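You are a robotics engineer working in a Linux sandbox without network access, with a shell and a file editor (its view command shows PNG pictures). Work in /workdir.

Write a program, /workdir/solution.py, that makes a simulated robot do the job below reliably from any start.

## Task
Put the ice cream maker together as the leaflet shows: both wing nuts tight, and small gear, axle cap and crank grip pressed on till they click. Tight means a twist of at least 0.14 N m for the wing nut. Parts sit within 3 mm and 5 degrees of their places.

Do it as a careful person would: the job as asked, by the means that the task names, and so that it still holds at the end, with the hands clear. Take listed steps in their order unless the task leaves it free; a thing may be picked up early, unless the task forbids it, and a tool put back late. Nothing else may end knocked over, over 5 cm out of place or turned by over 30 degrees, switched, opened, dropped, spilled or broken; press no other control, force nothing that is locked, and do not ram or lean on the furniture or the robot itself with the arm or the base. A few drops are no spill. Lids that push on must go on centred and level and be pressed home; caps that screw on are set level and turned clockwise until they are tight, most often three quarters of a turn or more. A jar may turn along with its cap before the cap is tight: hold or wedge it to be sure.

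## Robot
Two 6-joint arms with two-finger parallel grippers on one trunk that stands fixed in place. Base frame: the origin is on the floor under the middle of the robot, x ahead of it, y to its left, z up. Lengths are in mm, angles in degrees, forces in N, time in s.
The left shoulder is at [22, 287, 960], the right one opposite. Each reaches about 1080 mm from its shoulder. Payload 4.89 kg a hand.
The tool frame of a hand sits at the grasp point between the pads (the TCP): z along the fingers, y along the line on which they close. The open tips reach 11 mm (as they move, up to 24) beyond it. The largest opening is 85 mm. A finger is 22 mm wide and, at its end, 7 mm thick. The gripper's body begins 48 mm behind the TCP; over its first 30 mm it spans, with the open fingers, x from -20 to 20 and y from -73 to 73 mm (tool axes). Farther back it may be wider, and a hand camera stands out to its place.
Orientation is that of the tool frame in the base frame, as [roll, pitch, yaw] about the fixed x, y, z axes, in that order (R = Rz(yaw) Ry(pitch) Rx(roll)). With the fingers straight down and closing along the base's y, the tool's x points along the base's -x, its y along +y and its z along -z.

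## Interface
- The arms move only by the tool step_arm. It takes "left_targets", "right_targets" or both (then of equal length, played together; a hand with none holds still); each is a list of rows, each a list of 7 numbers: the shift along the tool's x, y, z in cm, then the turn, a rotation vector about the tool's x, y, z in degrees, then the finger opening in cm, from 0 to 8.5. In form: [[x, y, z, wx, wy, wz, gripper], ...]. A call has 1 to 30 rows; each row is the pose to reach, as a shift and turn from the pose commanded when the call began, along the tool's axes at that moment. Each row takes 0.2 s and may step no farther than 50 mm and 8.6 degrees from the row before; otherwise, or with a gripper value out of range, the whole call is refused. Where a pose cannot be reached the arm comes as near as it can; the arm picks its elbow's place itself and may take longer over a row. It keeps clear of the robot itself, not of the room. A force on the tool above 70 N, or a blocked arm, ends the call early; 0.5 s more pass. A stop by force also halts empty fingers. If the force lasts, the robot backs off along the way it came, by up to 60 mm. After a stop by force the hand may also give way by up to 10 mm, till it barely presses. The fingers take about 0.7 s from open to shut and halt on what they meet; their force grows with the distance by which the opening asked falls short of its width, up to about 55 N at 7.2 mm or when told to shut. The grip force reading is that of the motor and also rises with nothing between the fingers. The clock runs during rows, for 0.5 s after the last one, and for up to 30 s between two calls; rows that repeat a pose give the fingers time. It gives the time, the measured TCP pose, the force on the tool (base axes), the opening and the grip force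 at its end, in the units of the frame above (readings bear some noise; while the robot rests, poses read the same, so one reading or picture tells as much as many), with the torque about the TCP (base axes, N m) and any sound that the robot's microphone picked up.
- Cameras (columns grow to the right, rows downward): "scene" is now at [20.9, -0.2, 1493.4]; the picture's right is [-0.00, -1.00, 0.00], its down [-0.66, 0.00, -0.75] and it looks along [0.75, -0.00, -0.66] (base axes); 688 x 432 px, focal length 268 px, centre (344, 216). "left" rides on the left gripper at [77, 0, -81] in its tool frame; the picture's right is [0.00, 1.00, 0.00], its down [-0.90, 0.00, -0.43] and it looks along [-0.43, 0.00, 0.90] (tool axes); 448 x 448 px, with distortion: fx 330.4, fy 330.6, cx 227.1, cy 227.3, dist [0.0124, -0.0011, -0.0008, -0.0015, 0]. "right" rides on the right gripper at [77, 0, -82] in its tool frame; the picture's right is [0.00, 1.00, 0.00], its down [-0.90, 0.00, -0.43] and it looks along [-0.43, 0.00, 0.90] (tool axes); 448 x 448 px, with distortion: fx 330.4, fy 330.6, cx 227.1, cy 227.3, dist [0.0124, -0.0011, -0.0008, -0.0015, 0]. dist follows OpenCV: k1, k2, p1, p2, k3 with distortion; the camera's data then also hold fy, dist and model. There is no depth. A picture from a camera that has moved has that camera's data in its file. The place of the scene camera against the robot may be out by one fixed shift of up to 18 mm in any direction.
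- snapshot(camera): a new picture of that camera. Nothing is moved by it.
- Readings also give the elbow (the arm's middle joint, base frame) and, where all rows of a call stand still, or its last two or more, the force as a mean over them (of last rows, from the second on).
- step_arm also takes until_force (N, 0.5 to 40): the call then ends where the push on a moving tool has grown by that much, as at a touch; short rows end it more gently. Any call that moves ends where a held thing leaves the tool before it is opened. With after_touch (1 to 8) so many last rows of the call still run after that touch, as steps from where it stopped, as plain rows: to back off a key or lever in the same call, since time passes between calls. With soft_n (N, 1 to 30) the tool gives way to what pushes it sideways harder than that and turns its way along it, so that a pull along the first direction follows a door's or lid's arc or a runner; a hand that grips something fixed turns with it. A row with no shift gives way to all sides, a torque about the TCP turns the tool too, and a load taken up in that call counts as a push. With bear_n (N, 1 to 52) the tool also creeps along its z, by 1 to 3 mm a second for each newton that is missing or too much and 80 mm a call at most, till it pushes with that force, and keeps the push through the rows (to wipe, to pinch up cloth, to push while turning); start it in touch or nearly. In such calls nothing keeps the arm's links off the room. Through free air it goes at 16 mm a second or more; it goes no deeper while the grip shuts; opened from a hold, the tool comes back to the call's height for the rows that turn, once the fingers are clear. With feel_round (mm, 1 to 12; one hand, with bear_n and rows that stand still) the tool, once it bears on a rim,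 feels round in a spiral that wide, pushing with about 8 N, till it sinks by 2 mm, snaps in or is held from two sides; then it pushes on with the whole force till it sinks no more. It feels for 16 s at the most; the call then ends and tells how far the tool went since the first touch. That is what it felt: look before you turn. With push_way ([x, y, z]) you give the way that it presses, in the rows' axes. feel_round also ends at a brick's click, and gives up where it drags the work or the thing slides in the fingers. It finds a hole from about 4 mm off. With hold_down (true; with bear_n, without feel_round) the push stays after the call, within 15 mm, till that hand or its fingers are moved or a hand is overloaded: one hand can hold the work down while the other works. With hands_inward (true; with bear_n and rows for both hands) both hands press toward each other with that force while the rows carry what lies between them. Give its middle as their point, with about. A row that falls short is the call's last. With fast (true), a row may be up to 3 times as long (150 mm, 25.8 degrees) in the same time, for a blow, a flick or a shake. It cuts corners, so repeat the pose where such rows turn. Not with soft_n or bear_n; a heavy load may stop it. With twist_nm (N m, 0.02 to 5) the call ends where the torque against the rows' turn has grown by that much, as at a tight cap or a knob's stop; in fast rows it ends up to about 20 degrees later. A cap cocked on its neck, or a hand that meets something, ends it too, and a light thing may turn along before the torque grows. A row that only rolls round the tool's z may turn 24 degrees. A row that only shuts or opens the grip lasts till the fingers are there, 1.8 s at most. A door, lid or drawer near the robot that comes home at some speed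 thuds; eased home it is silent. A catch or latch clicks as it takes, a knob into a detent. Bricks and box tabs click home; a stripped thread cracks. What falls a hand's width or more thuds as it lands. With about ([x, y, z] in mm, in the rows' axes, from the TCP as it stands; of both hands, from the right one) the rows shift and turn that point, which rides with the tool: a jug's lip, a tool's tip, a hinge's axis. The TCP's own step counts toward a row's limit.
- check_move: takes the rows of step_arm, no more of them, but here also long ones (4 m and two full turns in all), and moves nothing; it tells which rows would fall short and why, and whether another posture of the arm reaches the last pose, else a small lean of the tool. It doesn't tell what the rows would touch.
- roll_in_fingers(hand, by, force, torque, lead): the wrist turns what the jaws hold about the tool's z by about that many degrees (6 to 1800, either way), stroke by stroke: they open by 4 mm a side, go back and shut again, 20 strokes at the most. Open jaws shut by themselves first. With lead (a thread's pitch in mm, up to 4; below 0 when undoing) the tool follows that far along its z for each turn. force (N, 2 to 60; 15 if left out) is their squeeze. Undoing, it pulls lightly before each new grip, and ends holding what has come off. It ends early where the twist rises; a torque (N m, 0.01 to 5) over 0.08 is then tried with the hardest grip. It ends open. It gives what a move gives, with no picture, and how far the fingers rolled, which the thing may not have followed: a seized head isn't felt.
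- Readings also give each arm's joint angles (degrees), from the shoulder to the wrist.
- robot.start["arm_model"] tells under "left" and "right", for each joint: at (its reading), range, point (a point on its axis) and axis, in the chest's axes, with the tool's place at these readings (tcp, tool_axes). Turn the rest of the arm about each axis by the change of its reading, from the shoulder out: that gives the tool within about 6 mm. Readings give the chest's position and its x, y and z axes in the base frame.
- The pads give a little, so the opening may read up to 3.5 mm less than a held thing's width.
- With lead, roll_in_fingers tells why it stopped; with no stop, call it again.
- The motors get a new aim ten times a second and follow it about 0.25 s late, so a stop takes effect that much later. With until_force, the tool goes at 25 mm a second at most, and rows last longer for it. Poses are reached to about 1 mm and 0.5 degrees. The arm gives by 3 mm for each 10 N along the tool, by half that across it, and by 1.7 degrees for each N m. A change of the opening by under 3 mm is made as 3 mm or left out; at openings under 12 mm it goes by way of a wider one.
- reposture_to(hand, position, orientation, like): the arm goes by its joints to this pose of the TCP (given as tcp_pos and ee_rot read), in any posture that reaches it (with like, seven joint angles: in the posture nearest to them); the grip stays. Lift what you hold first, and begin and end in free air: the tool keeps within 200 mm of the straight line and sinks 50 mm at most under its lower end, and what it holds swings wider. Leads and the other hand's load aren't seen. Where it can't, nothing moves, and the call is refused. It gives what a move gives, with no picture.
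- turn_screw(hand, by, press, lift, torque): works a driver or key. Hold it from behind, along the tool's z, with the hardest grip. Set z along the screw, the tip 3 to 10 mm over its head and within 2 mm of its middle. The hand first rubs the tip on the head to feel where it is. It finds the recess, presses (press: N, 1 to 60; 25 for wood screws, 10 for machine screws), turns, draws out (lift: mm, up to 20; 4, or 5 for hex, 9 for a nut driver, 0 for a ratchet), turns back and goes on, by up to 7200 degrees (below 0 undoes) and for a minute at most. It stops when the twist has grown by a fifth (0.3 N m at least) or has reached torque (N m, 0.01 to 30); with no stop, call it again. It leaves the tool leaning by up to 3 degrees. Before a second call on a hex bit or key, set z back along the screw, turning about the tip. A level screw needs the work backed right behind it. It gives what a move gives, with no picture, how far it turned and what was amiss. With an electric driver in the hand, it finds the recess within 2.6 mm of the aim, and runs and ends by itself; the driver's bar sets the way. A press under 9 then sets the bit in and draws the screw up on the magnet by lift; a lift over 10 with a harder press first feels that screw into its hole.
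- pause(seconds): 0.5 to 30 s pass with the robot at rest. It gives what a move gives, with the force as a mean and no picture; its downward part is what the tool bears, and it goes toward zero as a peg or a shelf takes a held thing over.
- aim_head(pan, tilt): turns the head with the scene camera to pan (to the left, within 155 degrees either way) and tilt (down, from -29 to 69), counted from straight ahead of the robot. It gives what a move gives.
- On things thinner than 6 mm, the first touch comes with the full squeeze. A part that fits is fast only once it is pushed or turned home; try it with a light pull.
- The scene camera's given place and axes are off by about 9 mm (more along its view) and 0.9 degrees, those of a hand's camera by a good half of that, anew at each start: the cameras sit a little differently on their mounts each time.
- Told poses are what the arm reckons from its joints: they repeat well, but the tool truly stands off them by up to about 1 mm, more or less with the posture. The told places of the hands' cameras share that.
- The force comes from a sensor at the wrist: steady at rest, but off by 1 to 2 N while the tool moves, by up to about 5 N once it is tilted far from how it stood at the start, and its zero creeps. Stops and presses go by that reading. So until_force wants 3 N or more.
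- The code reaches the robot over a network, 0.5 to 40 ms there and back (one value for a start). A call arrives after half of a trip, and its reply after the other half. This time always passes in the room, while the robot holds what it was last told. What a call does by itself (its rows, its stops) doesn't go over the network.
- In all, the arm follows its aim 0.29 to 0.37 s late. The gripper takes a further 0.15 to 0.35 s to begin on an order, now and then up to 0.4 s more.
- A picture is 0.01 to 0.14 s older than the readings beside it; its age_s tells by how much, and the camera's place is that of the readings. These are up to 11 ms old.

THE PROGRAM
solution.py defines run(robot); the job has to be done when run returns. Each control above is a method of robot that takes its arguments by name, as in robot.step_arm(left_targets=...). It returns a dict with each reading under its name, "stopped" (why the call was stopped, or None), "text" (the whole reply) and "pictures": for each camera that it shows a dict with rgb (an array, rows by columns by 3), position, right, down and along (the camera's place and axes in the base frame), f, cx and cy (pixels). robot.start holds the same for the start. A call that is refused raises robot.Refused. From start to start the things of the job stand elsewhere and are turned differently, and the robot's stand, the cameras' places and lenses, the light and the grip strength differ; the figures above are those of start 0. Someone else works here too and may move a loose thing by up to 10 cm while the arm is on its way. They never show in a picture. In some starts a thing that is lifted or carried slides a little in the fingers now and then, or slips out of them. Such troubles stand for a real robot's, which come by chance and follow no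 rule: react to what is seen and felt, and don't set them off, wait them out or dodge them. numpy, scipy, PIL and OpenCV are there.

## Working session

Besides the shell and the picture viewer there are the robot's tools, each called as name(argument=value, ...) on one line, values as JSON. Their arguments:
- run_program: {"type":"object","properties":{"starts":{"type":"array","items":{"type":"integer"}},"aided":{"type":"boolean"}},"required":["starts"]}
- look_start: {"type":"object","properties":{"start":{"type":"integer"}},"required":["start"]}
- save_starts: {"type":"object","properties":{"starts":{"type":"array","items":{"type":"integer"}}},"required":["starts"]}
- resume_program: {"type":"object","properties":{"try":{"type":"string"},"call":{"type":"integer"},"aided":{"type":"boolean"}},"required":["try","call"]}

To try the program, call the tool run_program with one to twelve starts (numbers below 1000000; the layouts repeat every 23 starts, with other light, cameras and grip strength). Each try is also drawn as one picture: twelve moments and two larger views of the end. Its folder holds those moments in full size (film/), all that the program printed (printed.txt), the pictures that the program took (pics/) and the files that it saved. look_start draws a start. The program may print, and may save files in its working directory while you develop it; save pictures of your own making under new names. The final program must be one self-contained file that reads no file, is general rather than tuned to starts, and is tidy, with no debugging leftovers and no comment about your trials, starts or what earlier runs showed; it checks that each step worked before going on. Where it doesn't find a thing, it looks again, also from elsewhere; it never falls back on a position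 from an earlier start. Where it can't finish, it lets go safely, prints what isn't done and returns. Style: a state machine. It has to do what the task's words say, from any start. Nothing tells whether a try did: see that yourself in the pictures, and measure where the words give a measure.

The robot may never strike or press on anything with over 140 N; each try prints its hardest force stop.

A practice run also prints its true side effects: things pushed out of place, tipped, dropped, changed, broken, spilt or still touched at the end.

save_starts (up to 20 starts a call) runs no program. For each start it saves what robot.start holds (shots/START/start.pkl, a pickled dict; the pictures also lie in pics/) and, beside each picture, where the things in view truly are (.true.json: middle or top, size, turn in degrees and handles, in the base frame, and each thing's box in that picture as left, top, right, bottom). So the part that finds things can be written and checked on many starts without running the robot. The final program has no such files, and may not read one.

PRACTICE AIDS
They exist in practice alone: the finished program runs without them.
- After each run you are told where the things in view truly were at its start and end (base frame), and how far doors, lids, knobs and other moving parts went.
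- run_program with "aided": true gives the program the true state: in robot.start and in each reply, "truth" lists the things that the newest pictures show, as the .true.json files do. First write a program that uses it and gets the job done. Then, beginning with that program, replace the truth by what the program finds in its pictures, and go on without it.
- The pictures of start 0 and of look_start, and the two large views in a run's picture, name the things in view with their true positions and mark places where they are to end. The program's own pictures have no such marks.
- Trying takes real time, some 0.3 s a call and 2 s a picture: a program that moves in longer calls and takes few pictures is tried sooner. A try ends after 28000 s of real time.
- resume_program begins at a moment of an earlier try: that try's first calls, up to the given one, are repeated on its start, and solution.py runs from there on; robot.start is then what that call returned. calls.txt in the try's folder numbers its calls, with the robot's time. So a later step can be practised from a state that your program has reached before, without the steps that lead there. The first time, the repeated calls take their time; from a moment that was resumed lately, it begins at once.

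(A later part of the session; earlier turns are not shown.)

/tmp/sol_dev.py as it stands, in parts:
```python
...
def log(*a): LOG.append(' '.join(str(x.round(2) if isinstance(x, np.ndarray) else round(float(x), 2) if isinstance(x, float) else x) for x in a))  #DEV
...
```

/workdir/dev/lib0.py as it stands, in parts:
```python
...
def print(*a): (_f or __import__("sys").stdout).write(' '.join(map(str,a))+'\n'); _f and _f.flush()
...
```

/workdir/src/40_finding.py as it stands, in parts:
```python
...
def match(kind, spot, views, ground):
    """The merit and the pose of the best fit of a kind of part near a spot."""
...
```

run_program(starts=[286,287,288,289,290,291,292,293,294,295,296,297], aided=true)

```text
start 286: the program ran to its end; ended at 1224 s after 591 calls; force stops 0; side effects: none; picture: runs/049_start286/film.png
truly, at the start (base frame, mm): cream can middle [932.0, 305.0, 798.0], turned -83.0 degrees; dasher middle [725.0, 270.0, 820.0], turned -90.0 degrees; can cover middle [852.0, 484.0, 770.0], turned -10.0 degrees; gear bridge middle [887.0, -142.0, 786.0], turned -25.0 degrees; flanged bush middle [867.0, 394.0, 767.0], turned -61.0 degrees; wheel spacer middle [756.0, 476.0, 763.0], turned -176.0 degrees; crank wheel middle [694.0, -38.0, 774.0], turned -105.0 degrees; wing nut middle [950.0, 393.0, 757.0], turned -17.0 degrees; wing nut middle [651.0, 443.0, 766.0], turned 83.0 degrees; small gear middle [840.0, -271.0, 764.0], turned -18.0 degrees; axle cap middle [666.0, -124.0, 767.0], turned -35.0 degrees; crank grip middle [709.0, -221.0, 770.0], turned -94.0 degrees; ice cream maker work board middle [790.0, 100.0, 774.0], turned -90.0 degrees; ice cream maker tub middle [840.0, 100.0, 824.0], turned -90.0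 degrees
truly, at the end (base frame, mm): cream can middle [839.0, 98.0, 810.0], turned -78.0 degrees; dasher middle [839.0, 97.0, 835.0], turned 88.0 degrees; can cover middle [839.0, 98.0, 854.0], turned -18.0 degrees; gear bridge middle [860.0, 96.0, 886.0], turned -92.0 degrees; flanged bush middle [839.0, 98.0, 876.0], turned -70.0 degrees; wheel spacer middle [896.0, 95.0, 880.0], turned -67.0 degrees; crank wheel middle [895.0, 95.0, 900.0], turned -93.0 degrees; wing nut middle [837.0, 24.0, 885.0], turned -32.0 degrees; wing nut middle [842.0, 171.0, 885.0], turned -96.0 degrees; small gear middle [839.0, 97.0, 890.0], turned -128.0 degrees; axle cap middle [896.0, 95.0, 904.0], turned -165.0 degrees; crank grip middle [926.0, 93.0, 913.0], turned 158.0 degrees
truly, parts that move: kitchen scale tare button slides from 0 (shut) to 2 (open) mm: -0 at the start, -0 to -0 on the way, -0 at the end
Setback (gear bridge): test
The left wing nut has borne 0.27 N m.
The right wing nut has borne 0.27 N m.
Setback (flanged bush): test
Setback (crank grip): test
The ice cream maker is put together.

start 287: the program ran to its end; ended at 418 s after 198 calls; force stops 0; side effects: none; picture: runs/049_start287/film.png
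truly, at the start (base frame, mm): cream can middle [920.0, 220.0, 798.0], turned -90.0 degrees; dasher middle [775.0, 220.0, 820.0], turned -90.0 degrees; can cover middle [912.0, 444.0, 770.0], turned -161.0 degrees; gear bridge middle [911.0, -180.0, 786.0], turned -90.0 degrees; flanged bush middle [924.0, 335.0, 767.0], turned -174.0 degrees; wheel spacer middle [819.0, 374.0, 763.0], turned -173.0 degrees; crank wheel middle [785.0, -120.0, 774.0], turned 78.0 degrees; wing nut middle [745.0, 450.0, 766.0], turned -4.0 degrees; small gear middle [821.0, -265.0, 764.0], turned -123.0 degrees; axle cap middle [721.0, -272.0, 767.0], turned -90.0 degrees; crank grip middle [768.0, -294.0, 770.0], turned 148.0 degrees
truly, at the end (base frame, mm): cream can middle [890.0, 50.0, 810.0], turned -74.0 degrees; dasher middle [890.0, 50.0, 835.0], turned 92.0 degrees; can cover middle [890.0, 50.0, 854.0], turned -140.0 degrees; gear bridge middle [783.0, 11.0, 811.0], turned -71.0 degrees; flanged bush middle [924.0, 335.0, 767.0], turned -174.0 degrees; wheel spacer middle [819.0, 374.0, 763.0], turned -173.0 degrees; crank wheel middle [785.0, -120.0, 774.0], turned 78.0 degrees; small gear middle [821.0, -265.0, 764.0], turned -123.0 degrees; axle cap middle [721.0, -272.0, 767.0], turned -90.0 degrees; crank grip middle [771.0, -289.0, 770.0], turned 70.0 degrees
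truly, parts that move: salad spinner crank turns from 0 (shut) to 360 (open) degrees: 0 at the start, 0 to 0 on the way, 0 at the end
Setback (dasher): test
Setback (can cover): the part has slipped out of the hand
Setback (can cover): the part finds no way in
Setback (gear bridge): test
Setback (gear bridge): there is no place to set the part down
Setback (gear bridge): there is no place to set the part down
Setback (gear bridge): there is no place to set the part down
Setback (gear bridge): there is no place to set the part down
Setback (gear bridge): there is no place to set the part down
Setback (gear bridge): there is no place to set the part down
Setback (gear bridge): there is no place to set the part down
Setback (gear bridge): there is no place to set the part down
Setback (gear bridge): there is no place to set the part down
Not done: gear bridge, left wing nut, right wing nut, flanged bush, wheel spacer, small gear, crank wheel, axle cap, crank grip.

start 288: the program ran to its end; ended at 1262 s after 605 calls; force stops 0; side effects: none; picture: runs/049_start288/film.png
truly, at the start (base frame, mm): cream can middle [920.0, 170.0, 798.0], turned -90.0 degrees; dasher middle [775.0, 170.0, 820.0], turned -90.0 degrees; can cover middle [920.0, 290.0, 770.0], turned -90.0 degrees; gear bridge middle [916.0, -319.0, 783.0], turned -116.0 degrees; flanged bush middle [894.0, 395.0, 767.0], turned -12.0 degrees; wheel spacer middle [823.0, 394.0, 763.0], turned 37.0 degrees; crank wheel middle [730.0, -130.0, 774.0], turned -133.0 degrees; wing nut middle [1009.0, 225.0, 757.0], turned 1.0 degrees; wing nut middle [723.0, 260.0, 766.0], turned 165.0 degrees; small gear middle [811.0, -303.0, 764.0], turned 149.0 degrees; axle cap middle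 [711.0, -231.0, 767.0], turned -133.0 degrees; crank grip middle [760.0, -355.0, 777.0], turned -90.0 degrees; ice cream maker work board middle [840.0, 0.0, 774.0], turned -90.0 degrees; ice cream maker tub middle [890.0, 0.0, 824.0], turned -90.0 degrees
truly, at the end (base frame, mm): cream can middle [889.0, -1.0, 810.0], turned -78.0 degrees; dasher middle [889.0, -1.0, 835.0], turned 91.0 degrees; can cover middle [889.0, -1.0, 854.0], turned -40.0 degrees; gear bridge middle [910.0, -2.0, 886.0], turned -91.0 degrees; flanged bush middle [889.0, -1.0, 876.0], turned 38.0 degrees; crank wheel middle [945.0, -2.0, 900.0], turned -90.0 degrees; wing nut middle [888.0, -75.0, 885.0], turned -41.0 degrees; wing nut middle [890.0, 72.0, 885.0], turned -142.0 degrees; small gear middle [889.0, -1.0, 890.0], turned 53.0 degrees; crank grip middle [976.0, -2.0, 913.0], turned 141.0 degrees
truly, parts that move: kitchen scale tare button slides from 0 (shut) to 2 (open) mm: -0 at the start, -0 to -0 on the way, -0 at the end
Setback (dasher): the part finds no way in
Setback (can cover): the part finds no way in
The left wing nut has borne 0.29 N m.
The right wing nut has borne 0.28 N m.
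The ice cream maker is put together.

start 289: the program ran to its end; ended at 1387 s after 641 calls; force stops 0; side effects: none; picture: runs/049_start289/film.png
truly, at the start (base frame, mm): cream can middle [938.0, 321.0, 798.0], turned 114.0 degrees; dasher middle [725.0, 270.0, 820.0], turned -90.0 degrees; can cover middle [865.0, 501.0, 770.0], turned 92.0 degrees; gear bridge middle [824.0, -231.0, 783.0], turned 88.0 degrees; flanged bush middle [739.0, 403.0, 767.0], turned -73.0 degrees; wheel spacer middle [788.0, 532.0, 754.0], turned 66.0 degrees; crank wheel middle [691.0, -83.0, 774.0], turned 141.0 degrees; wing nut middle [688.0, 308.0, 766.0], turned -164.0 degrees; wing nut middle [655.0, 424.0, 766.0], turned 140.0 degrees; small gear middle [944.0, -167.0, 763.0], turned -5.0 degrees; axle cap middle [680.0, -185.0, 767.0], turned -90.0 degrees; crank grip middle [689.0, 23.0, 770.0], turned 35.0 degrees; ice cream maker work board middle [790.0, 100.0, 774.0], turned -90.0 degrees; ice cream maker tub middle [840.0, 100.0, 824.0], turned -90.0 degrees
truly, at the end (base frame, mm): cream can middle [843.0, 100.0, 810.0], turned 111.0 degrees; dasher middle [843.0, 101.0, 835.0], turned 87.0 degrees; can cover middle [843.0, 101.0, 854.0], turned 81.0 degrees; gear bridge middle [865.0, 100.0, 886.0], turned -91.0 degrees; flanged bush middle [843.0, 100.0, 876.0], turned 129.0 degrees; crank wheel middle [900.0, 100.0, 900.0], turned -89.0 degrees; wing nut middle [843.0, 174.0, 885.0], turned 148.0 degrees; wing nut middle [842.0, 27.0, 885.0], turned 151.0 degrees; small gear middle [843.0, 101.0, 890.0], turned 15.0 degrees; axle cap middle [900.0, 100.0, 904.0], turned -81.0 degrees; crank grip middle [931.0, 101.0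, 913.0], turned -166.0 degrees
truly, parts that move: kitchen scale tare button slides from 0 (shut) to 2 (open) mm: -0 at the start, -0 to -0 on the way, -0 at the end
Setback (cream can): the part finds no way in
Setback (left wing nut): the part has slipped out of the hand
The left wing nut has borne 0.26 N m.
The right wing nut has borne 0.24 N m.
Setback (flanged bush): test
Setback (flanged bush): the part has slipped out of the hand
The ice cream maker is put together.

start 290: the program ran to its end; ended at 1299 s after 649 calls; force stops 0; side effects: none; picture: runs/049_start290/film.png
truly, at the start (base frame, mm): cream can middle [870.0, 270.0, 798.0], turned -90.0 degrees; dasher middle [725.0, 270.0, 820.0], turned -90.0 degrees; can cover middle [846.0, 401.0, 770.0], turned 92.0 degrees; gear bridge middle [896.0, -142.0, 786.0], turned -76.0 degrees; flanged bush middle [835.0, 478.0, 767.0], turned 86.0 degrees; wheel spacer middle [759.0, 417.0, 763.0], turned 139.0 degrees; crank wheel middle [688.0, -155.0, 774.0], turned 114.0 degrees; wing nut middle [729.0, 344.0, 766.0], turned 71.0 degrees; wing nut middle [628.0, 328.0, 760.0], turned 144.0 degrees; small gear middle [778.0, -266.0, 764.0], turned -33.0 degrees; axle cap middle [736.0, 155.0, 767.0], turned -20.0 degrees; crank grip middle [710.0, -255.0, 777.0], turned -90.0 degrees; ice cream maker work board middle [790.0, 100.0, 774.0], turned -90.0 degrees; ice cream maker tub middle [840.0, 100.0, 824.0], turned -90.0 degrees
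truly, at the end (base frame, mm): cream can middle [839.0, 101.0, 810.0], turned -51.0 degrees; dasher middle [839.0, 101.0, 835.0], turned 91.0 degrees; can cover middle [839.0, 102.0, 854.0], turned 90.0 degrees; gear bridge middle [861.0, 101.0, 886.0], turned -89.0 degrees; flanged bush middle [840.0, 101.0, 876.0], turned 54.0 degrees; crank wheel middle [896.0, 102.0, 900.0], turned -89.0 degrees; wing nut middle [838.0, 174.0, 885.0], turned -91.0 degrees; wing nut middle [840.0, 27.0, 885.0], turned 149.0 degrees; small gear middle [839.0, 101.0, 890.0], turned -125.0 degrees; axle cap middle [896.0, 102.0, 904.0], turned -34.0 degrees; crank grip middle [927.0, 102.0, 913.0], turned -68.0 degrees
truly, parts that move: kitchen scale tare button slides from 0 (shut) to 2 (open) mm: -0 at the start, -0 to -0 on the way, -0 at the end
Setback (cream can): the part finds no way in
Setback (can cover): test
Setback (left wing nut): test
The left wing nut has borne 0.28 N m.
The right wing nut has borne 0.28 N m.
Setback (flanged bush): test
Setback (axle cap): test
The ice cream maker is put together.

start 291: the program ran to its end; ended at 1916 s after 855 calls; force stops 0; side effects: none; picture: runs/049_start291/film.png
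truly, at the start (base frame, mm): cream can middle [950.0, 277.0, 798.0], turned 11.0 degrees; dasher middle [775.0, 270.0, 820.0], turned -90.0 degrees; can cover middle [945.0, 408.0, 770.0], turned 154.0 degrees; gear bridge middle [940.0, -155.0, 786.0], turned 107.0 degrees; flanged bush middle [847.0, 393.0, 767.0], turned -76.0 degrees; wheel spacer middle [773.0, 440.0, 763.0], turned 25.0 degrees; crank wheel middle [765.0, -80.0, 774.0], turned -90.0 degrees; wing nut middle [836.0, 220.0, 766.0], turned -39.0 degrees; wing nut middle [701.0, 424.0, 766.0], turned -114.0 degrees; small gear middle [883.0, -265.0, 764.0], turned 84.0 degrees; axle cap middle [716.0, -160.0, 767.0], turned 81.0 degrees; crank grip middle [773.0, -184.0, 770.0], turned -43.0 degrees; ice cream maker tub middle [890.0, 100.0, 824.0], turned -90.0 degrees; ice cream maker work board middle [840.0, 100.0, 774.0], turned -90.0 degrees
truly, at the end (base frame, mm): cream can middle [892.0, 100.0, 810.0], turned -6.0 degrees; dasher middle [892.0, 100.0, 835.0], turned 93.0 degrees; can cover middle [893.0, 100.0, 854.0], turned 146.0 degrees; gear bridge middle [913.0, 99.0, 886.0], turned -93.0 degrees; flanged bush middle [892.0, 100.0, 876.0], turned 20.0 degrees; wheel spacer middle [948.0, 97.0, 880.0], turned 136.0 degrees; crank wheel middle [948.0, 97.0, 900.0], turned -91.0 degrees; wing nut middle [887.0, 27.0, 885.0], turned 54.0 degrees; wing nut middle [896.0, 174.0, 885.0], turned 88.0 degrees; small gear middle [892.0, 100.0, 890.0], turned 158.0 degrees; axle cap middle [949.0, 97.0, 904.0], turned -13.0 degrees; crank grip middle [979.0, 97.0, 913.0], turned -128.0 degrees
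Setback (cream can): test
Setback (dasher): test
Setback (left wing nut): the part has slipped out of the hand
Setback (left wing nut): the part is not in the hand
Setback (left wing nut): the part finds no way in
The left wing nut has borne 0.26 N m.
Setback (right wing nut): the part is caught
The right wing nut has borne 0.27 N m.
Setback (small gear): the part finds no way in
Setback (small gear): test
Setback (axle cap): the part has slipped out of the hand
The ice cream maker is put together.

start 292: the program ran to its end; ended at 1396 s after 673 calls; force stops 0; side effects: none; picture: runs/049_start292/film.png
truly, at the start (base frame, mm): cream can middle [926.0, 116.0, 798.0], turned 75.0 degrees; dasher middle [725.0, 120.0, 820.0], turned -90.0 degrees; can cover middle [898.0, 232.0, 770.0], turned 96.0 degrees; gear bridge middle [863.0, -388.0, 783.0], turned 129.0 degrees; flanged bush middle [792.0, 217.0, 767.0], turned -180.0 degrees; crank wheel middle [764.0, -200.0, 774.0], turned 163.0 degrees; wing nut middle [760.0, 89.0, 766.0], turned 76.0 degrees; wing nut middle [648.0, 341.0, 766.0], turned -179.0 degrees; small gear middle [784.0, -418.0, 764.0], turned -26.0 degrees; axle cap middle [680.0, -335.0, 767.0], turned -90.0 degrees; crank grip middle [727.0, -340.0, 770.0], turned -124.0 degrees
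truly, at the end (base frame, mm): cream can middle [843.0, -51.0, 810.0], turned 63.0 degrees; dasher middle [843.0, -52.0, 835.0], turned 90.0 degrees; can cover middle [843.0, -52.0, 854.0], turned 126.0 degrees; gear bridge middle [864.0, -52.0, 886.0], turned -91.0 degrees; flanged bush middle [843.0, -52.0, 876.0], turned -75.0 degrees; wheel spacer middle [899.0, -52.0, 880.0], turned 113.0 degrees; crank wheel middle [899.0, -52.0, 900.0], turned -89.0 degrees; wing nut middle [843.0, 22.0, 885.0], turned -7.0 degrees; wing nut middle [842.0, -125.0, 885.0], turned 28.0 degrees; small gear middle [843.0, -52.0, 890.0], turned -19.0 degrees; crank grip middle [930.0, -52.0, 913.0], turned -78.0 degrees
truly, parts that move: salad spinner crank turns from 0 (shut) to 360 (open) degrees: 0 at the start, 0 to 0 on the way, 0 at the end; kitchen scale tare button slides from 0 (shut) to 2 (open) mm: -0 at the start, -0 to -0 on the way, -0 at the end
Setback (cream can): the part finds no way in
Setback (dasher): test
Setback (dasher): the part finds no way in
Setback (can cover): the part finds no way in
Setback (left wing nut): test
The left wing nut has borne 0.28 N m.
The right wing nut has borne 0.27 N m.
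The ice cream maker is put together.

start 293: the program ran to its end; ended at 1567 s after 778 calls; force stops 0; side effects: none; picture: runs/049_start293/film.png
truly, at the start (base frame, mm): cream can middle [833.0, 86.0, 798.0], turned 54.0 degrees; dasher middle [725.0, 70.0, 820.0], turned -90.0 degrees; can cover middle [842.0, 227.0, 770.0], turned -6.0 degrees; gear bridge middle [928.0, -392.0, 781.0], turned -108.0 degrees; flanged bush middle [747.0, 335.0, 758.0], turned -24.0 degrees; wheel spacer middle [801.0, 307.0, 763.0], turned -173.0 degrees; crank wheel middle [697.0, -211.0, 774.0], turned 178.0 degrees; wing nut middle [954.0, 203.0, 757.0], turned 61.0 degrees; wing nut middle [661.0, 220.0, 766.0], turned -95.0 degrees; small gear middle [781.0, -432.0, 764.0], turned 49.0 degrees; axle cap middle [670.0, -374.0, 767.0], turned -41.0 degrees; crank grip middle [680.0, -458.0, 770.0], turned 31.0 degrees
truly, at the end (base frame, mm): cream can middle [843.0, -100.0, 810.0], turned 34.0 degrees; can cover middle [844.0, -100.0, 854.0], turned 99.0 degrees; gear bridge middle [865.0, -101.0, 886.0], turned -90.0 degrees; crank wheel middle [900.0, -101.0, 900.0], turned -90.0 degrees; small gear middle [843.0, -100.0, 890.0], turned 54.0 degrees; axle cap middle [900.0, -101.0, 904.0], turned -38.0 degrees; crank grip middle [931.0, -100.0, 913.0], turned 108.0 degrees
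truly, parts that move: salad spinner crank turns from 0 (shut) to 360 (open) degrees: 0 at the start, 0 to 0 on the way, 0 at the end; kitchen scale tare button slides from 0 (shut) to 2 (open) mm: -0 at the start, -0 to -0 on the way, -0 at the end
Setback (cream can): the part finds no way in
Setback (can cover): the part finds no way in
The left wing nut has borne 0.31 N m.
Setback (right wing nut): the part finds no way in
The right wing nut has borne 0.24 N m.
Setback (wheel spacer): the part is not in the hand
Setback (wheel spacer): test
Setback (crank grip): the part is not where it was
The ice cream maker is put together.

start 294: the program ran to its end; ended at 1036 s after 493 calls; force stops 0; side effects: none; picture: runs/049_start294/film.png
truly, at the start (base frame, mm): cream can middle [854.0, 265.0, 798.0], turned 12.0 degrees; dasher middle [725.0, 270.0, 820.0], turned -90.0 degrees; can cover middle [896.0, 487.0, 770.0], turned -48.0 degrees; gear bridge middle [890.0, -190.0, 783.0], turned -35.0 degrees; flanged bush middle [737.0, 502.0, 767.0], turned -64.0 degrees; wheel spacer middle [738.0, 416.0, 763.0], turned 159.0 degrees; crank wheel middle [681.0, 14.0, 774.0], turned 147.0 degrees; wing nut middle [678.0, 242.0, 766.0], turned -59.0 degrees; wing nut middle [642.0, 285.0, 768.0], turned -180.0 degrees; small gear middle [743.0, -277.0, 764.0], turned -148.0 degrees; axle cap middle [662.0, -94.0, 767.0], turned 45.0 degrees; crank grip middle [788.0, -43.0, 770.0], turned -43.0 degrees; ice cream maker work board middle [790.0, 100.0, 774.0], turned -90.0 degrees; ice cream maker tub middle [840.0, 100.0, 824.0], turned -90.0 degrees
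truly, at the end (base frame, mm): cream can middle [842.0, 99.0, 810.0], turned 54.0 degrees; dasher middle [842.0, 100.0, 835.0], turned 85.0 degrees; can cover middle [843.0, 100.0, 854.0], turned -83.0 degrees; gear bridge middle [864.0, 99.0, 886.0], turned -91.0 degrees; flanged bush middle [843.0, 100.0, 876.0], turned -59.0 degrees; crank wheel middle [899.0, 99.0, 900.0], turned -89.0 degrees; wing nut middle [842.0, 173.0, 885.0], turned -93.0 degrees; wing nut middle [842.0, 26.0, 885.0], turned 78.0 degrees; small gear middle [842.0, 99.0, 890.0], turned 53.0 degrees; axle cap middle [899.0, 99.0, 904.0], turned -67.0 degrees; crank grip middle [930.0, 100.0, 913.0], turned -122.0 degrees
truly, parts that move: salad spinner crank turns from 0 (shut) to 360 (open) degrees: 0 at the start, 0 to 0 on the way, 0 at the end
Setback (left wing nut): test
The left wing nut has borne 0.25 N m.
The right wing nut has borne 0.27 N m.
The ice cream maker is put together.

start 295: the program ran to its end; ended at 1485 s after 709 calls; force stops 0; side effects: none; picture: runs/049_start295/film.png
truly, at the start (base frame, mm): cream can middle [841.0, 171.0, 798.0], turned 7.0 degrees; dasher middle [725.0, 170.0, 820.0], turned -90.0 degrees; can cover middle [794.0, 397.0, 770.0], turned 106.0 degrees; gear bridge middle [867.0, -204.0, 786.0], turned -110.0 degrees; flanged bush middle [873.0, 274.0, 767.0], turned 81.0 degrees; wheel spacer middle [713.0, 395.0, 763.0], turned -3.0 degrees; crank wheel middle [682.0, -222.0, 774.0], turned -40.0 degrees; wing nut middle [688.0, 303.0, 766.0], turned -8.0 degrees; wing nut middle [658.0, 399.0, 766.0], turned -132.0 degrees; small gear middle [812.0, -346.0, 764.0], turned -169.0 degrees; axle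 cap middle [668.0, -317.0, 767.0], turned -145.0 degrees; crank grip middle [726.0, -110.0, 770.0], turned -90.0 degrees; ice cream maker work board middle [790.0, 0.0, 774.0], turned -90.0 degrees; ice cream maker tub middle [840.0, 0.0, 824.0], turned -90.0 degrees
truly, at the end (base frame, mm): cream can middle [835.0, -5.0, 810.0], turned 56.0 degrees; dasher middle [835.0, -5.0, 835.0], turned 91.0 degrees; can cover middle [835.0, -5.0, 854.0], turned -166.0 degrees; gear bridge middle [856.0, -5.0, 886.0], turned -89.0 degrees; flanged bush middle [835.0, -5.0, 876.0], turned -166.0 degrees; crank wheel middle [891.0, -5.0, 900.0], turned -88.0 degrees; wing nut middle [834.0, 68.0, 885.0], turned -92.0 degrees; wing nut middle [836.0, -79.0, 885.0], turned 60.0 degrees; small gear middle [835.0, -6.0, 890.0], turned 92.0 degrees; axle cap middle [892.0, -5.0, 904.0], turned 13.0 degrees; crank grip middle [922.0, -4.0, 913.0], turned -106.0 degrees
Setback (cream can): test
Setback (dasher): the part finds no way in
Setback (can cover): the part finds no way in
Setback (gear bridge): test
The left wing nut has borne 0.27 N m.
The right wing nut has borne 0.25 N m.
Setback (wheel spacer): test
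Setback (axle cap): the part finds no way in
Setback (axle cap): test
The ice cream maker is put together.

start 296: the program ran to its end; ended at 1223 s after 604 calls; force stops 0; side effects: none; picture: runs/049_start296/film.png
truly, at the start (base frame, mm): cream can middle [923.0, 104.0, 798.0], turned 169.0 degrees; dasher middle [725.0, 120.0, 820.0], turned -90.0 degrees; can cover middle [869.0, 349.0, 770.0], turned -81.0 degrees; gear bridge middle [859.0, -270.0, 783.0], turned 93.0 degrees; flanged bush middle [744.0, 216.0, 767.0], turned 51.0 degrees; wheel spacer middle [739.0, 329.0, 763.0], turned -22.0 degrees; crank wheel middle [687.0, -225.0, 774.0], turned 106.0 degrees; wing nut middle [856.0, 194.0, 766.0], turned 84.0 degrees; wing nut middle [671.0, 282.0, 766.0], turned -56.0 degrees; small gear middle [831.0, -412.0, 764.0], turned 36.0 degrees; axle cap middle [680.0, -335.0, 767.0], turned -90.0 degrees; crank grip middle [685.0, -393.0, 770.0], turned 93.0 degrees; ice cream maker work board middle [790.0, -50.0, 774.0], turned -90.0 degrees; ice cream maker tub middle [840.0, -50.0, 824.0], turned -90.0 degrees
truly, at the end (base frame, mm): cream can middle [840.0, -50.0, 810.0], turned 172.0 degrees; dasher middle [840.0, -51.0, 835.0], turned 90.0 degrees; can cover middle [840.0, -50.0, 854.0], turned -21.0 degrees; gear bridge middle [862.0, -51.0, 886.0], turned -89.0 degrees; flanged bush middle [840.0, -51.0, 876.0], turned 127.0 degrees; wheel spacer middle [897.0, -51.0, 880.0], turned 102.0 degrees; crank wheel middle [897.0, -50.0, 900.0], turned -88.0 degrees; wing nut middle [841.0, -124.0, 885.0], turned -121.0 degrees; wing nut middle [839.0, 23.0, 885.0], turned -2.0 degrees; small gear middle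 [840.0, -51.0, 890.0], turned 54.0 degrees; axle cap middle [897.0, -51.0, 904.0], turned 85.0 degrees; crank grip middle [928.0, -49.0, 913.0], turned 110.0 degrees
The left wing nut has borne 0.28 N m.
The right wing nut has borne 0.25 N m.
Setback (flanged bush): the part is not in the hand
Setback (wheel spacer): test
Setback (axle cap): the part finds no way in
The ice cream maker is put together.

start 297: the program ran to its end; ended at 1468 s after 707 calls; force stops 0; side effects: none; picture: runs/049_start297/film.png
truly, at the start (base frame, mm): cream can middle [886.0, 168.0, 798.0], turned 109.0 degrees; dasher middle [775.0, 170.0, 820.0], turned -90.0 degrees; can cover middle [890.0, 307.0, 770.0], turned 75.0 degrees; gear bridge middle [944.0, -264.0, 785.0], turned 112.0 degrees; flanged bush middle [785.0, 307.0, 767.0], turned -54.0 degrees; wheel spacer middle [828.0, 419.0, 763.0], turned -46.0 degrees; crank wheel middle [780.0, -153.0, 774.0], turned -5.0 degrees; wing nut middle [759.0, 236.0, 766.0], turned 28.0 degrees; wing nut middle [696.0, 316.0, 766.0], turned -179.0 degrees; small gear middle [854.0, -364.0, 764.0], turned -158.0 degrees; axle cap middle [719.0, -230.0, 767.0], turned -108.0 degrees; crank grip middle [916.0, -115.0, 770.0], turned -13.0 degrees; ice cream maker work board middle [840.0, 0.0, 774.0], turned -90.0 degrees; ice cream maker tub middle [890.0, 0.0, 824.0], turned -90.0 degrees
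truly, at the end (base frame, mm): cream can middle [890.0, -2.0, 810.0], turned 133.0 degrees; dasher middle [890.0, -3.0, 835.0], turned 89.0 degrees; can cover middle [891.0, -3.0, 854.0], turned 139.0 degrees; gear bridge middle [911.0, -3.0, 886.0], turned -91.0 degrees; flanged bush middle [891.0, -2.0, 876.0], turned 53.0 degrees; wheel spacer middle [947.0, -4.0, 880.0], turned -48.0 degrees; crank wheel middle [946.0, -3.0, 900.0], turned -90.0 degrees; wing nut middle [891.0, 70.0, 885.0], turned -95.0 degrees; wing nut middle [889.0, -77.0, 885.0], turned -55.0 degrees; small gear middle [890.0, -3.0, 890.0], turned -18.0 degrees; axle cap middle [947.0, -3.0, 904.0], turned 104.0 degrees; crank grip middle [977.0, -4.0, 913.0], turned -136.0 degrees
Setback (cream can): test
The left wing nut has borne 0.26 N m.
The right wing nut has borne 0.28 N m.
Setback (wheel spacer): test
Setback (small gear): the part has slipped out of the hand
Setback (small gear): the part is not in the hand
Setback (crank wheel): test
Setback (crank wheel): the part has slipped out of the hand
Setback (axle cap): the part finds no way in
The ice cream maker is put together.
```

```bash
cd /workdir; rm -rf dev/keep/src_049; cp -r src dev/keep/src_049; grep -h POSTURE runs/049*/log.txt | head; grep -n "gear bridge\|INJECT\|^plan" runs/049_start287/log.txt | sed -n '1,60p' | cut -c1-200 | tail -32
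```

```text
201:INJECT slide cover 3.39
297:== look gear bridge call 168 time 339.1
302:    truth gear bridge [911.0, -180.0, 786.0] yaw -90.0 tilt 0 z [767.0, 806.0]; ice cream maker tub [890.0, 50.0, 824.0] yaw -90.0 tilt 0 z [759.0, 889.0]
303:== plan gear bridge call 173 time 350.1
304:plan [ 911.2 -180.3  787.9] tilt 0.5 yaw 0.1 roll -0 1.74 right w 9.4 lean 32.13 to None
305:== pick gear bridge call 173 time 350.1
308:    truth gear bridge [911.0, -180.0, 786.0] yaw -90.0 tilt 0 z [767.0, 806.0]; ice cream maker tub [890.0, 50.0, 824.0] yaw -90.0 tilt 0 z [759.0, 889.0]
313:== line_up gear bridge call 179 time 363.6
318:    truth gear bridge [915.0, 51.0, 915.0] yaw -90.0 tilt 1 z [894.0, 935.0]; ice cream maker tub [890.0, 50.0, 824.0] yaw -90.0 tilt 0 z [759.0, 889.0]
320:== insert gear bridge call 182 time 368.2
321:INJECT trouble bridge
323:== recover gear bridge call 182 time 368.2
325:== set_down gear bridge call 183 time 371.0
327:== recover gear bridge call 183 time 371.0
329:== set_down gear bridge call 184 time 373.6
331:== recover gear bridge call 184 time 373.6
333:== set_down gear bridge call 185 time 375.9
335:== recover gear bridge call 185 time 375.9
337:== set_down gear bridge call 186 time 378.5
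339:== recover gear bridge call 186 time 378.5
341:== set_down gear bridge call 187 time 381.1
343:== recover gear bridge call 187 time 381.1
345:== set_down gear bridge call 188 time 383.7
347:== recover gear bridge call 188 time 383.7
349:== set_down gear bridge call 189 time 386.2
351:== recover gear bridge call 189 time 386.2
353:== set_down gear bridge call 190 time 388.8
355:== recover gear bridge call 190 time 388.8
357:== set_down gear bridge call 191 time 391.6
359:== give_up gear bridge call 191 time 391.6
365:== withdraw gear bridge call 196 time 412.0
368:== report gear bridge call 198 time 417.9
```

```bash
cd /workdir && for r in runs/049*; do echo "== $r"; grep "^INJECT slide\|^held\|^seated\|^!! \|^check" $r/log.txt | awk '/^INJECT/{printf "\n%s %s:",$3,$4; n=0; on=1; next} on&&/^held/{n++; if(n<=2){match($0,/moved \[[^]]*\]/); split(substr($0,RSTART+7,RLENGTH-8),a," "); printf " dz%.0f",a[3]}} on&&/^seated/{printf " seated%+.1f",$2-$4} on&&/^!!/{match($0,/\x27[^\x27]*\x27/); printf " !%s",substr($0,RSTART+10,14)} on&&/^check/{printf " chk%s",$2; on=0}' | tr '\n' '|' | cut -c1-520; echo; done
```

```text
== runs/049_start286
|can 7.91: dz-12 dz0 seated-3.4 chk0.65|dasher 9.85: dz-12 dz0 seated-0.8 chk0.48|bridge 9.05: dz-9 dz0 ! seated+0.5 chk0.5|nut 3.16: dz-0 dz-1 seated+3.1 chk0.52|nut 2.45: dz-0 dz-0 seated+2.8 chk0.57

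== runs/049_start287
|dasher 10.28: dz-0 ! dz0 seated-0.7 chk0.47|cover 3.39: dz-0 dz-0 !finds no way i chk0.54

== runs/049_start288
|dasher 9.79: dz-0 dz-0 !finds no way i chk0.44|cover 3.39: dz-0 dz0 !finds no way i chk0.53|bridge 10.88: dz-9 dz-0 seated+2.1 chk0.65|nut 2.77: dz-0 dz-0 seated+2.9 chk0.51|bush 4.5: dz-9 dz0 seated-4.5 chk0.63|spacer 3.5: dz-9 dz-0 seated-5.8 chk0.54|wheel 7.22: dz-9 dz0 seated-3.0 chk0.51|cap 4.56: dz-6 seated+0.1 chk0.87|grip 6.86: dz-0 seated+4.9 chk0.52

== runs/049_start289
|can 6.89: dz-0 dz-0 !finds no way i chk0.74|bridge 11.63: dz-12 dz-0 seated-1.6 chk0.61|nut 3.06: dz-1 dz-0 seated+2.2 chk0.63|bush 3.65: !has slipped ou dz0 seated-0.2 chk0.61

== runs/049_start290
|can 6.12: dz-0 dz-0 !finds no way i chk0.53|dasher 11.38: dz-0 dz-0 seated-0.8 chk0.43|cover 4.35: dz-0 ! dz0 seated+0.1 chk0.53|bridge 9.95: dz-6 seated+3.9 chk0.58|nut 2.5: dz-0 ! dz0 seated+0.4 chk0.47|nut 3.42: dz-0 dz-0 seated+3.2 chk0.51|bush 3.62: dz-5 dz0 seated-2.1 chk0.57|spacer 3.6: dz0 seated+3.2 chk0.48|wheel 7.78: dz-9 dz-0 seated-4.0 chk0.49|cap 4.96: dz-4 ! dz0 seated+0.6 chk0.66

== runs/049_start291
|can 7.54: dz-0 ! dz-0 seated+0.8 chk0.71|dasher 9.86: dz-12 dz-0 ! seated+0.2 chk0.49|nut 3.28: dz-0 dz-0 !finds no way i seated+0.7 chk0.54|nut 2.96: dz-1 dz0 seated+2.5 chk0.54|bush 4.49: dz-0 dz-5 seated-1.5 chk0.7|spacer 3.56: dz-0 seated+4.0 chk0.46|gear 3.84: dz0 dz0 !finds no way i ! seated+0.9 chk0.5

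== runs/049_start292
|can 6.57: dz-2 dz-0 !finds no way i chk0.75|dasher 8.98: dz-0 dz-0 !finds no way i chk0.59|cover 4.48: dz-0 dz0 !finds no way i chk0.66|bridge 10.62: dz-12 dz0 seated-2.9 chk0.6|nut 3.06: dz-0 dz0 seated+2.7 chk0.58|spacer 3.22: dz-0 seated+2.8 chk0.5|wheel 6.7: dz-6 dz-0 seated+0.1 chk0.64|cap 4.81: dz-1 dz-0 seated+4.1 chk0.67

== runs/049_start293
|can 5.68: dz-0 dz-1 !finds no way i chk0.67|dasher 11.62: dz0 dz0 seated-2.3 chk0.48|cover 3.57: dz-0 dz-0 !finds no way i chk0.53|bridge 10.14: dz-9 dz-0 seated+1.0 chk0.56|nut 2.82: dz-0 dz-0 seated+2.8 chk0.57|nut 3.07: dz-0 dz-0 !finds no way i seated+1.0 chk0.54|spacer 3.45: !is not in the  dz0 ! dz-0 seated-1.2 chk0.47|gear 3.79: dz-2 dz-0 seated+1.6 chk0.63

== runs/049_start294
|cover 3.28: dz-0 seated+2.7 chk0.6|nut 2.48: dz-1 dz-0 seated+3.0 chk0.58|bush 4.41: dz-5 seated-1.0 chk0.68

== runs/049_start295
|can 5.99: dz-0 ! dz-1 seated-1.1 chk0.61|dasher 11.12: dz-0 dz-0 !finds no way i chk0.48|cover 3.23: dz-0 dz0 !finds no way i chk0.56|bridge 11.3: dz-12 dz0 ! seated-0.3 chk0.49|nut 3.21: dz-0 seated+3.1 chk0.47|nut 3.22: dz-0 dz-0 seated+2.9 chk0.47|spacer 3.24: dz-0 seated+2.4 chk0.53|cap 4.66: dz-0 dz0 !finds no way i ! seated+0.0 chk0.74

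== runs/049_start296
|dasher 11.51: dz-12 dz0 seated-0.1 chk0.56|bridge 11.1: dz-12 dz-0 seated-0.6 chk0.53|nut 2.51: dz-0 seated+2.5 chk0.57|bush 4.88: !is not in the  dz0 seated-0.2 chk0.74|spacer 3.31: dz-9 dz0 seated+23.3 chk0.53|cap 4.95: dz-0 dz0 !finds no way i seated+0.6 chk0.64

== runs/049_start297
|can 6.6: dz-1 ! dz-0 seated+1.0 chk0.6|dasher 11.15: dz-9 dz-0 seated+1.9 chk0.45|bush 4.68: dz-9 dz-0 seated+1.4 chk0.64|spacer 4.26: dz-0 seated+3.9 chk0.49|gear 4.1: !is not in the  dz-0 seated+0.2 chk0.73|wheel 8.0: dz-9 dz-0 ! !has slipped ou seated+0.6 chk0.74|cap 5.42: dz-0 dz-0 !finds no way i seated+0.1 chk0.79
```

```bash
cd /workdir && for r in 288 296 297 286; do grep -A14 "^INJECT slide \(spacer\|bush\|can\)" runs/049_start$r/log.txt | grep -A1 "^held\|^INJ" | grep -v "^--\|^    \.\|^==" | sed -e 's/; ice cream.*//' -e 's/  */ /g' | cut -c1-230; done; python3 - <<'E'
import glob,re,collections,numpy as np
R=collections.defaultdict(list)
for f in glob.glob('/workdir/runs/03[128]*/log.txt')+glob.glob('/workdir/runs/02[89]*/log.txt'):
    step=None; last=None
    for l in open(f):
        if l.startswith('== insert'): step=' '.join(l.split()[2:-4]).split()[-1]
        m=re.match(r'peck .* foot (\S+) gate (\S+)',l)
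        if m: R[(step,float(m[2]))].append(float(m[2])-float(m[1]))
for k,v in sorted(R.items()):
    print(k,len(v),np.histogram(v,[-99,-2,2,3.3,4.5,6,8,10,13,99])[0])
E
```

```text
INJECT slide bush 4.5
held 0.4 slip [0.44 0.26 0. ] moved [-0.57 0.98 -8.54] [-0.02 -0.52 -0. ] [888.7 0.2 893.7] tilt 0.6 yaw 119.1 [0.27 0.42 0.4 0.12 0.1 ] #81
INJECT slide spacer 3.5
held 0.56 slip [-0.54 -0.1 0. ] moved [-1. 1.56 -8.81] [-0.01 -0.59 -0.02] [944.9 -1.1 905. ] tilt 0.7 yaw 119.3 [0.41 0.54 0.56 0.3 0.29] #91
 truth wheel spacer [945.0, -2.0, 915.0] yaw 97.0 tilt 0 z [911.0, 920.0]
INJECT slide bush 4.88
INJECT slide spacer 3.31
held 0.58 slip [ 0.68 -0.08 0. ] moved [ 0.05 0.25 -8.96] [0.03 0.23 0.05] [897.7 -54.1 904.3] tilt 0.1 yaw 118.8 [0.38 0.58 0.58 0.53 0.46] #88
 truth wheel spacer [898.0, -55.0, 915.0] yaw 89.0 tilt 1 z [910.0, 920.0]
INJECT slide can 6.6
held 0.4 slip [4.55 0.55 0.01] moved [-0.58 -4.47 -0.81] [-0.33 0.21 -0.61] [890. -3.1 895.8] tilt 0.7 yaw 90.1 [0.4 0.15 0.11 0.07 0.06] #2
 truth cream can [892.0, -3.0, 931.0] yaw 135.0 tilt 2 z [890.0, 972.0]
INJECT slide bush 4.68
held 0.45 slip [0.66 0.01 0. ] moved [ 0.04 1.08 -8.67] [-0.06 -0.44 0.21] [894.4 0.9 895.7] tilt 0.5 yaw 120.1 [0.29 0.46 0.45 0.34 0.19] #66
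 truth flanged bush [895.0, 0.0, 908.0] yaw 64.0 tilt 0 z [900.0, 917.0]
INJECT slide spacer 4.26
held 0.35 slip [ 0.98 -0.15 -0. ] moved [ 0.61 -0.78 -0.07] [0.02 0.03 0.05] [950.3 -2.7 914.6] tilt 0.2 yaw 119.5 [0.35 0.45 0.45 0.41 0.36] #81
 truth wheel spacer [950.0, -3.0, 915.0] yaw -47.0 tilt 1 z [910.0, 920.0]
INJECT slide can 7.91
held 0.3 slip [ 0.11 -0.02 0. ] moved [ 0.36 -0.69 -12.2 ] [-0.41 0.57 0.67] [841. 98. 884.9] tilt 0.6 yaw 74.1 [0.09 0.19 0.21 0.3 0.19] #2
 truth cream can [839.0, 95.0, 928.0] yaw -80.0 tilt 0 z [888.0, 967.0]
('bridge', 130.0) 64 [ 1 12  3  2  1  4  0  0 41]
('bush', 116.7) 60 [10  2  0  0  0 43  5  0  0]
('bush', 136.0) 61 [ 0 10  0  0  0  1  1 22 27]
('can', 20.0) 73 [11  4  1  1  6 30 20  0  0]
('cap', 147.0) 51 [ 0 22  0  0  0  1 28  0  0]
('cover', 90.0) 58 [ 0  0  5  1 45  7  0  0  0]
('cover', 136.0) 55 [ 0  0  0  0  0  0  0  0 55]
('dasher', 20.0) 55 [ 0  0  0 20 30  5  0  0  0]
('dasher', 90.0) 55 [ 0  0  0  0  0  0  0  0 55]
('gear', 136.0) 52 [ 0  2  0  0  0  5 45  0  0]
('grip', 156.0) 52 [ 0  7  2  1  0  0  0  0 42]
('nut', 130.0) 139 [ 0 78  0  0 10 50  1  0  0]
('spacer', 147.0) 55 [ 0 15  1  0  0  0  0  1 38]
('wheel', 136.0) 52 [ 0  1  1  0  1  0 20 29  0]
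('wheel', 147.0) 60 [ 0 17  0  6 37  0  0  0  0]
```

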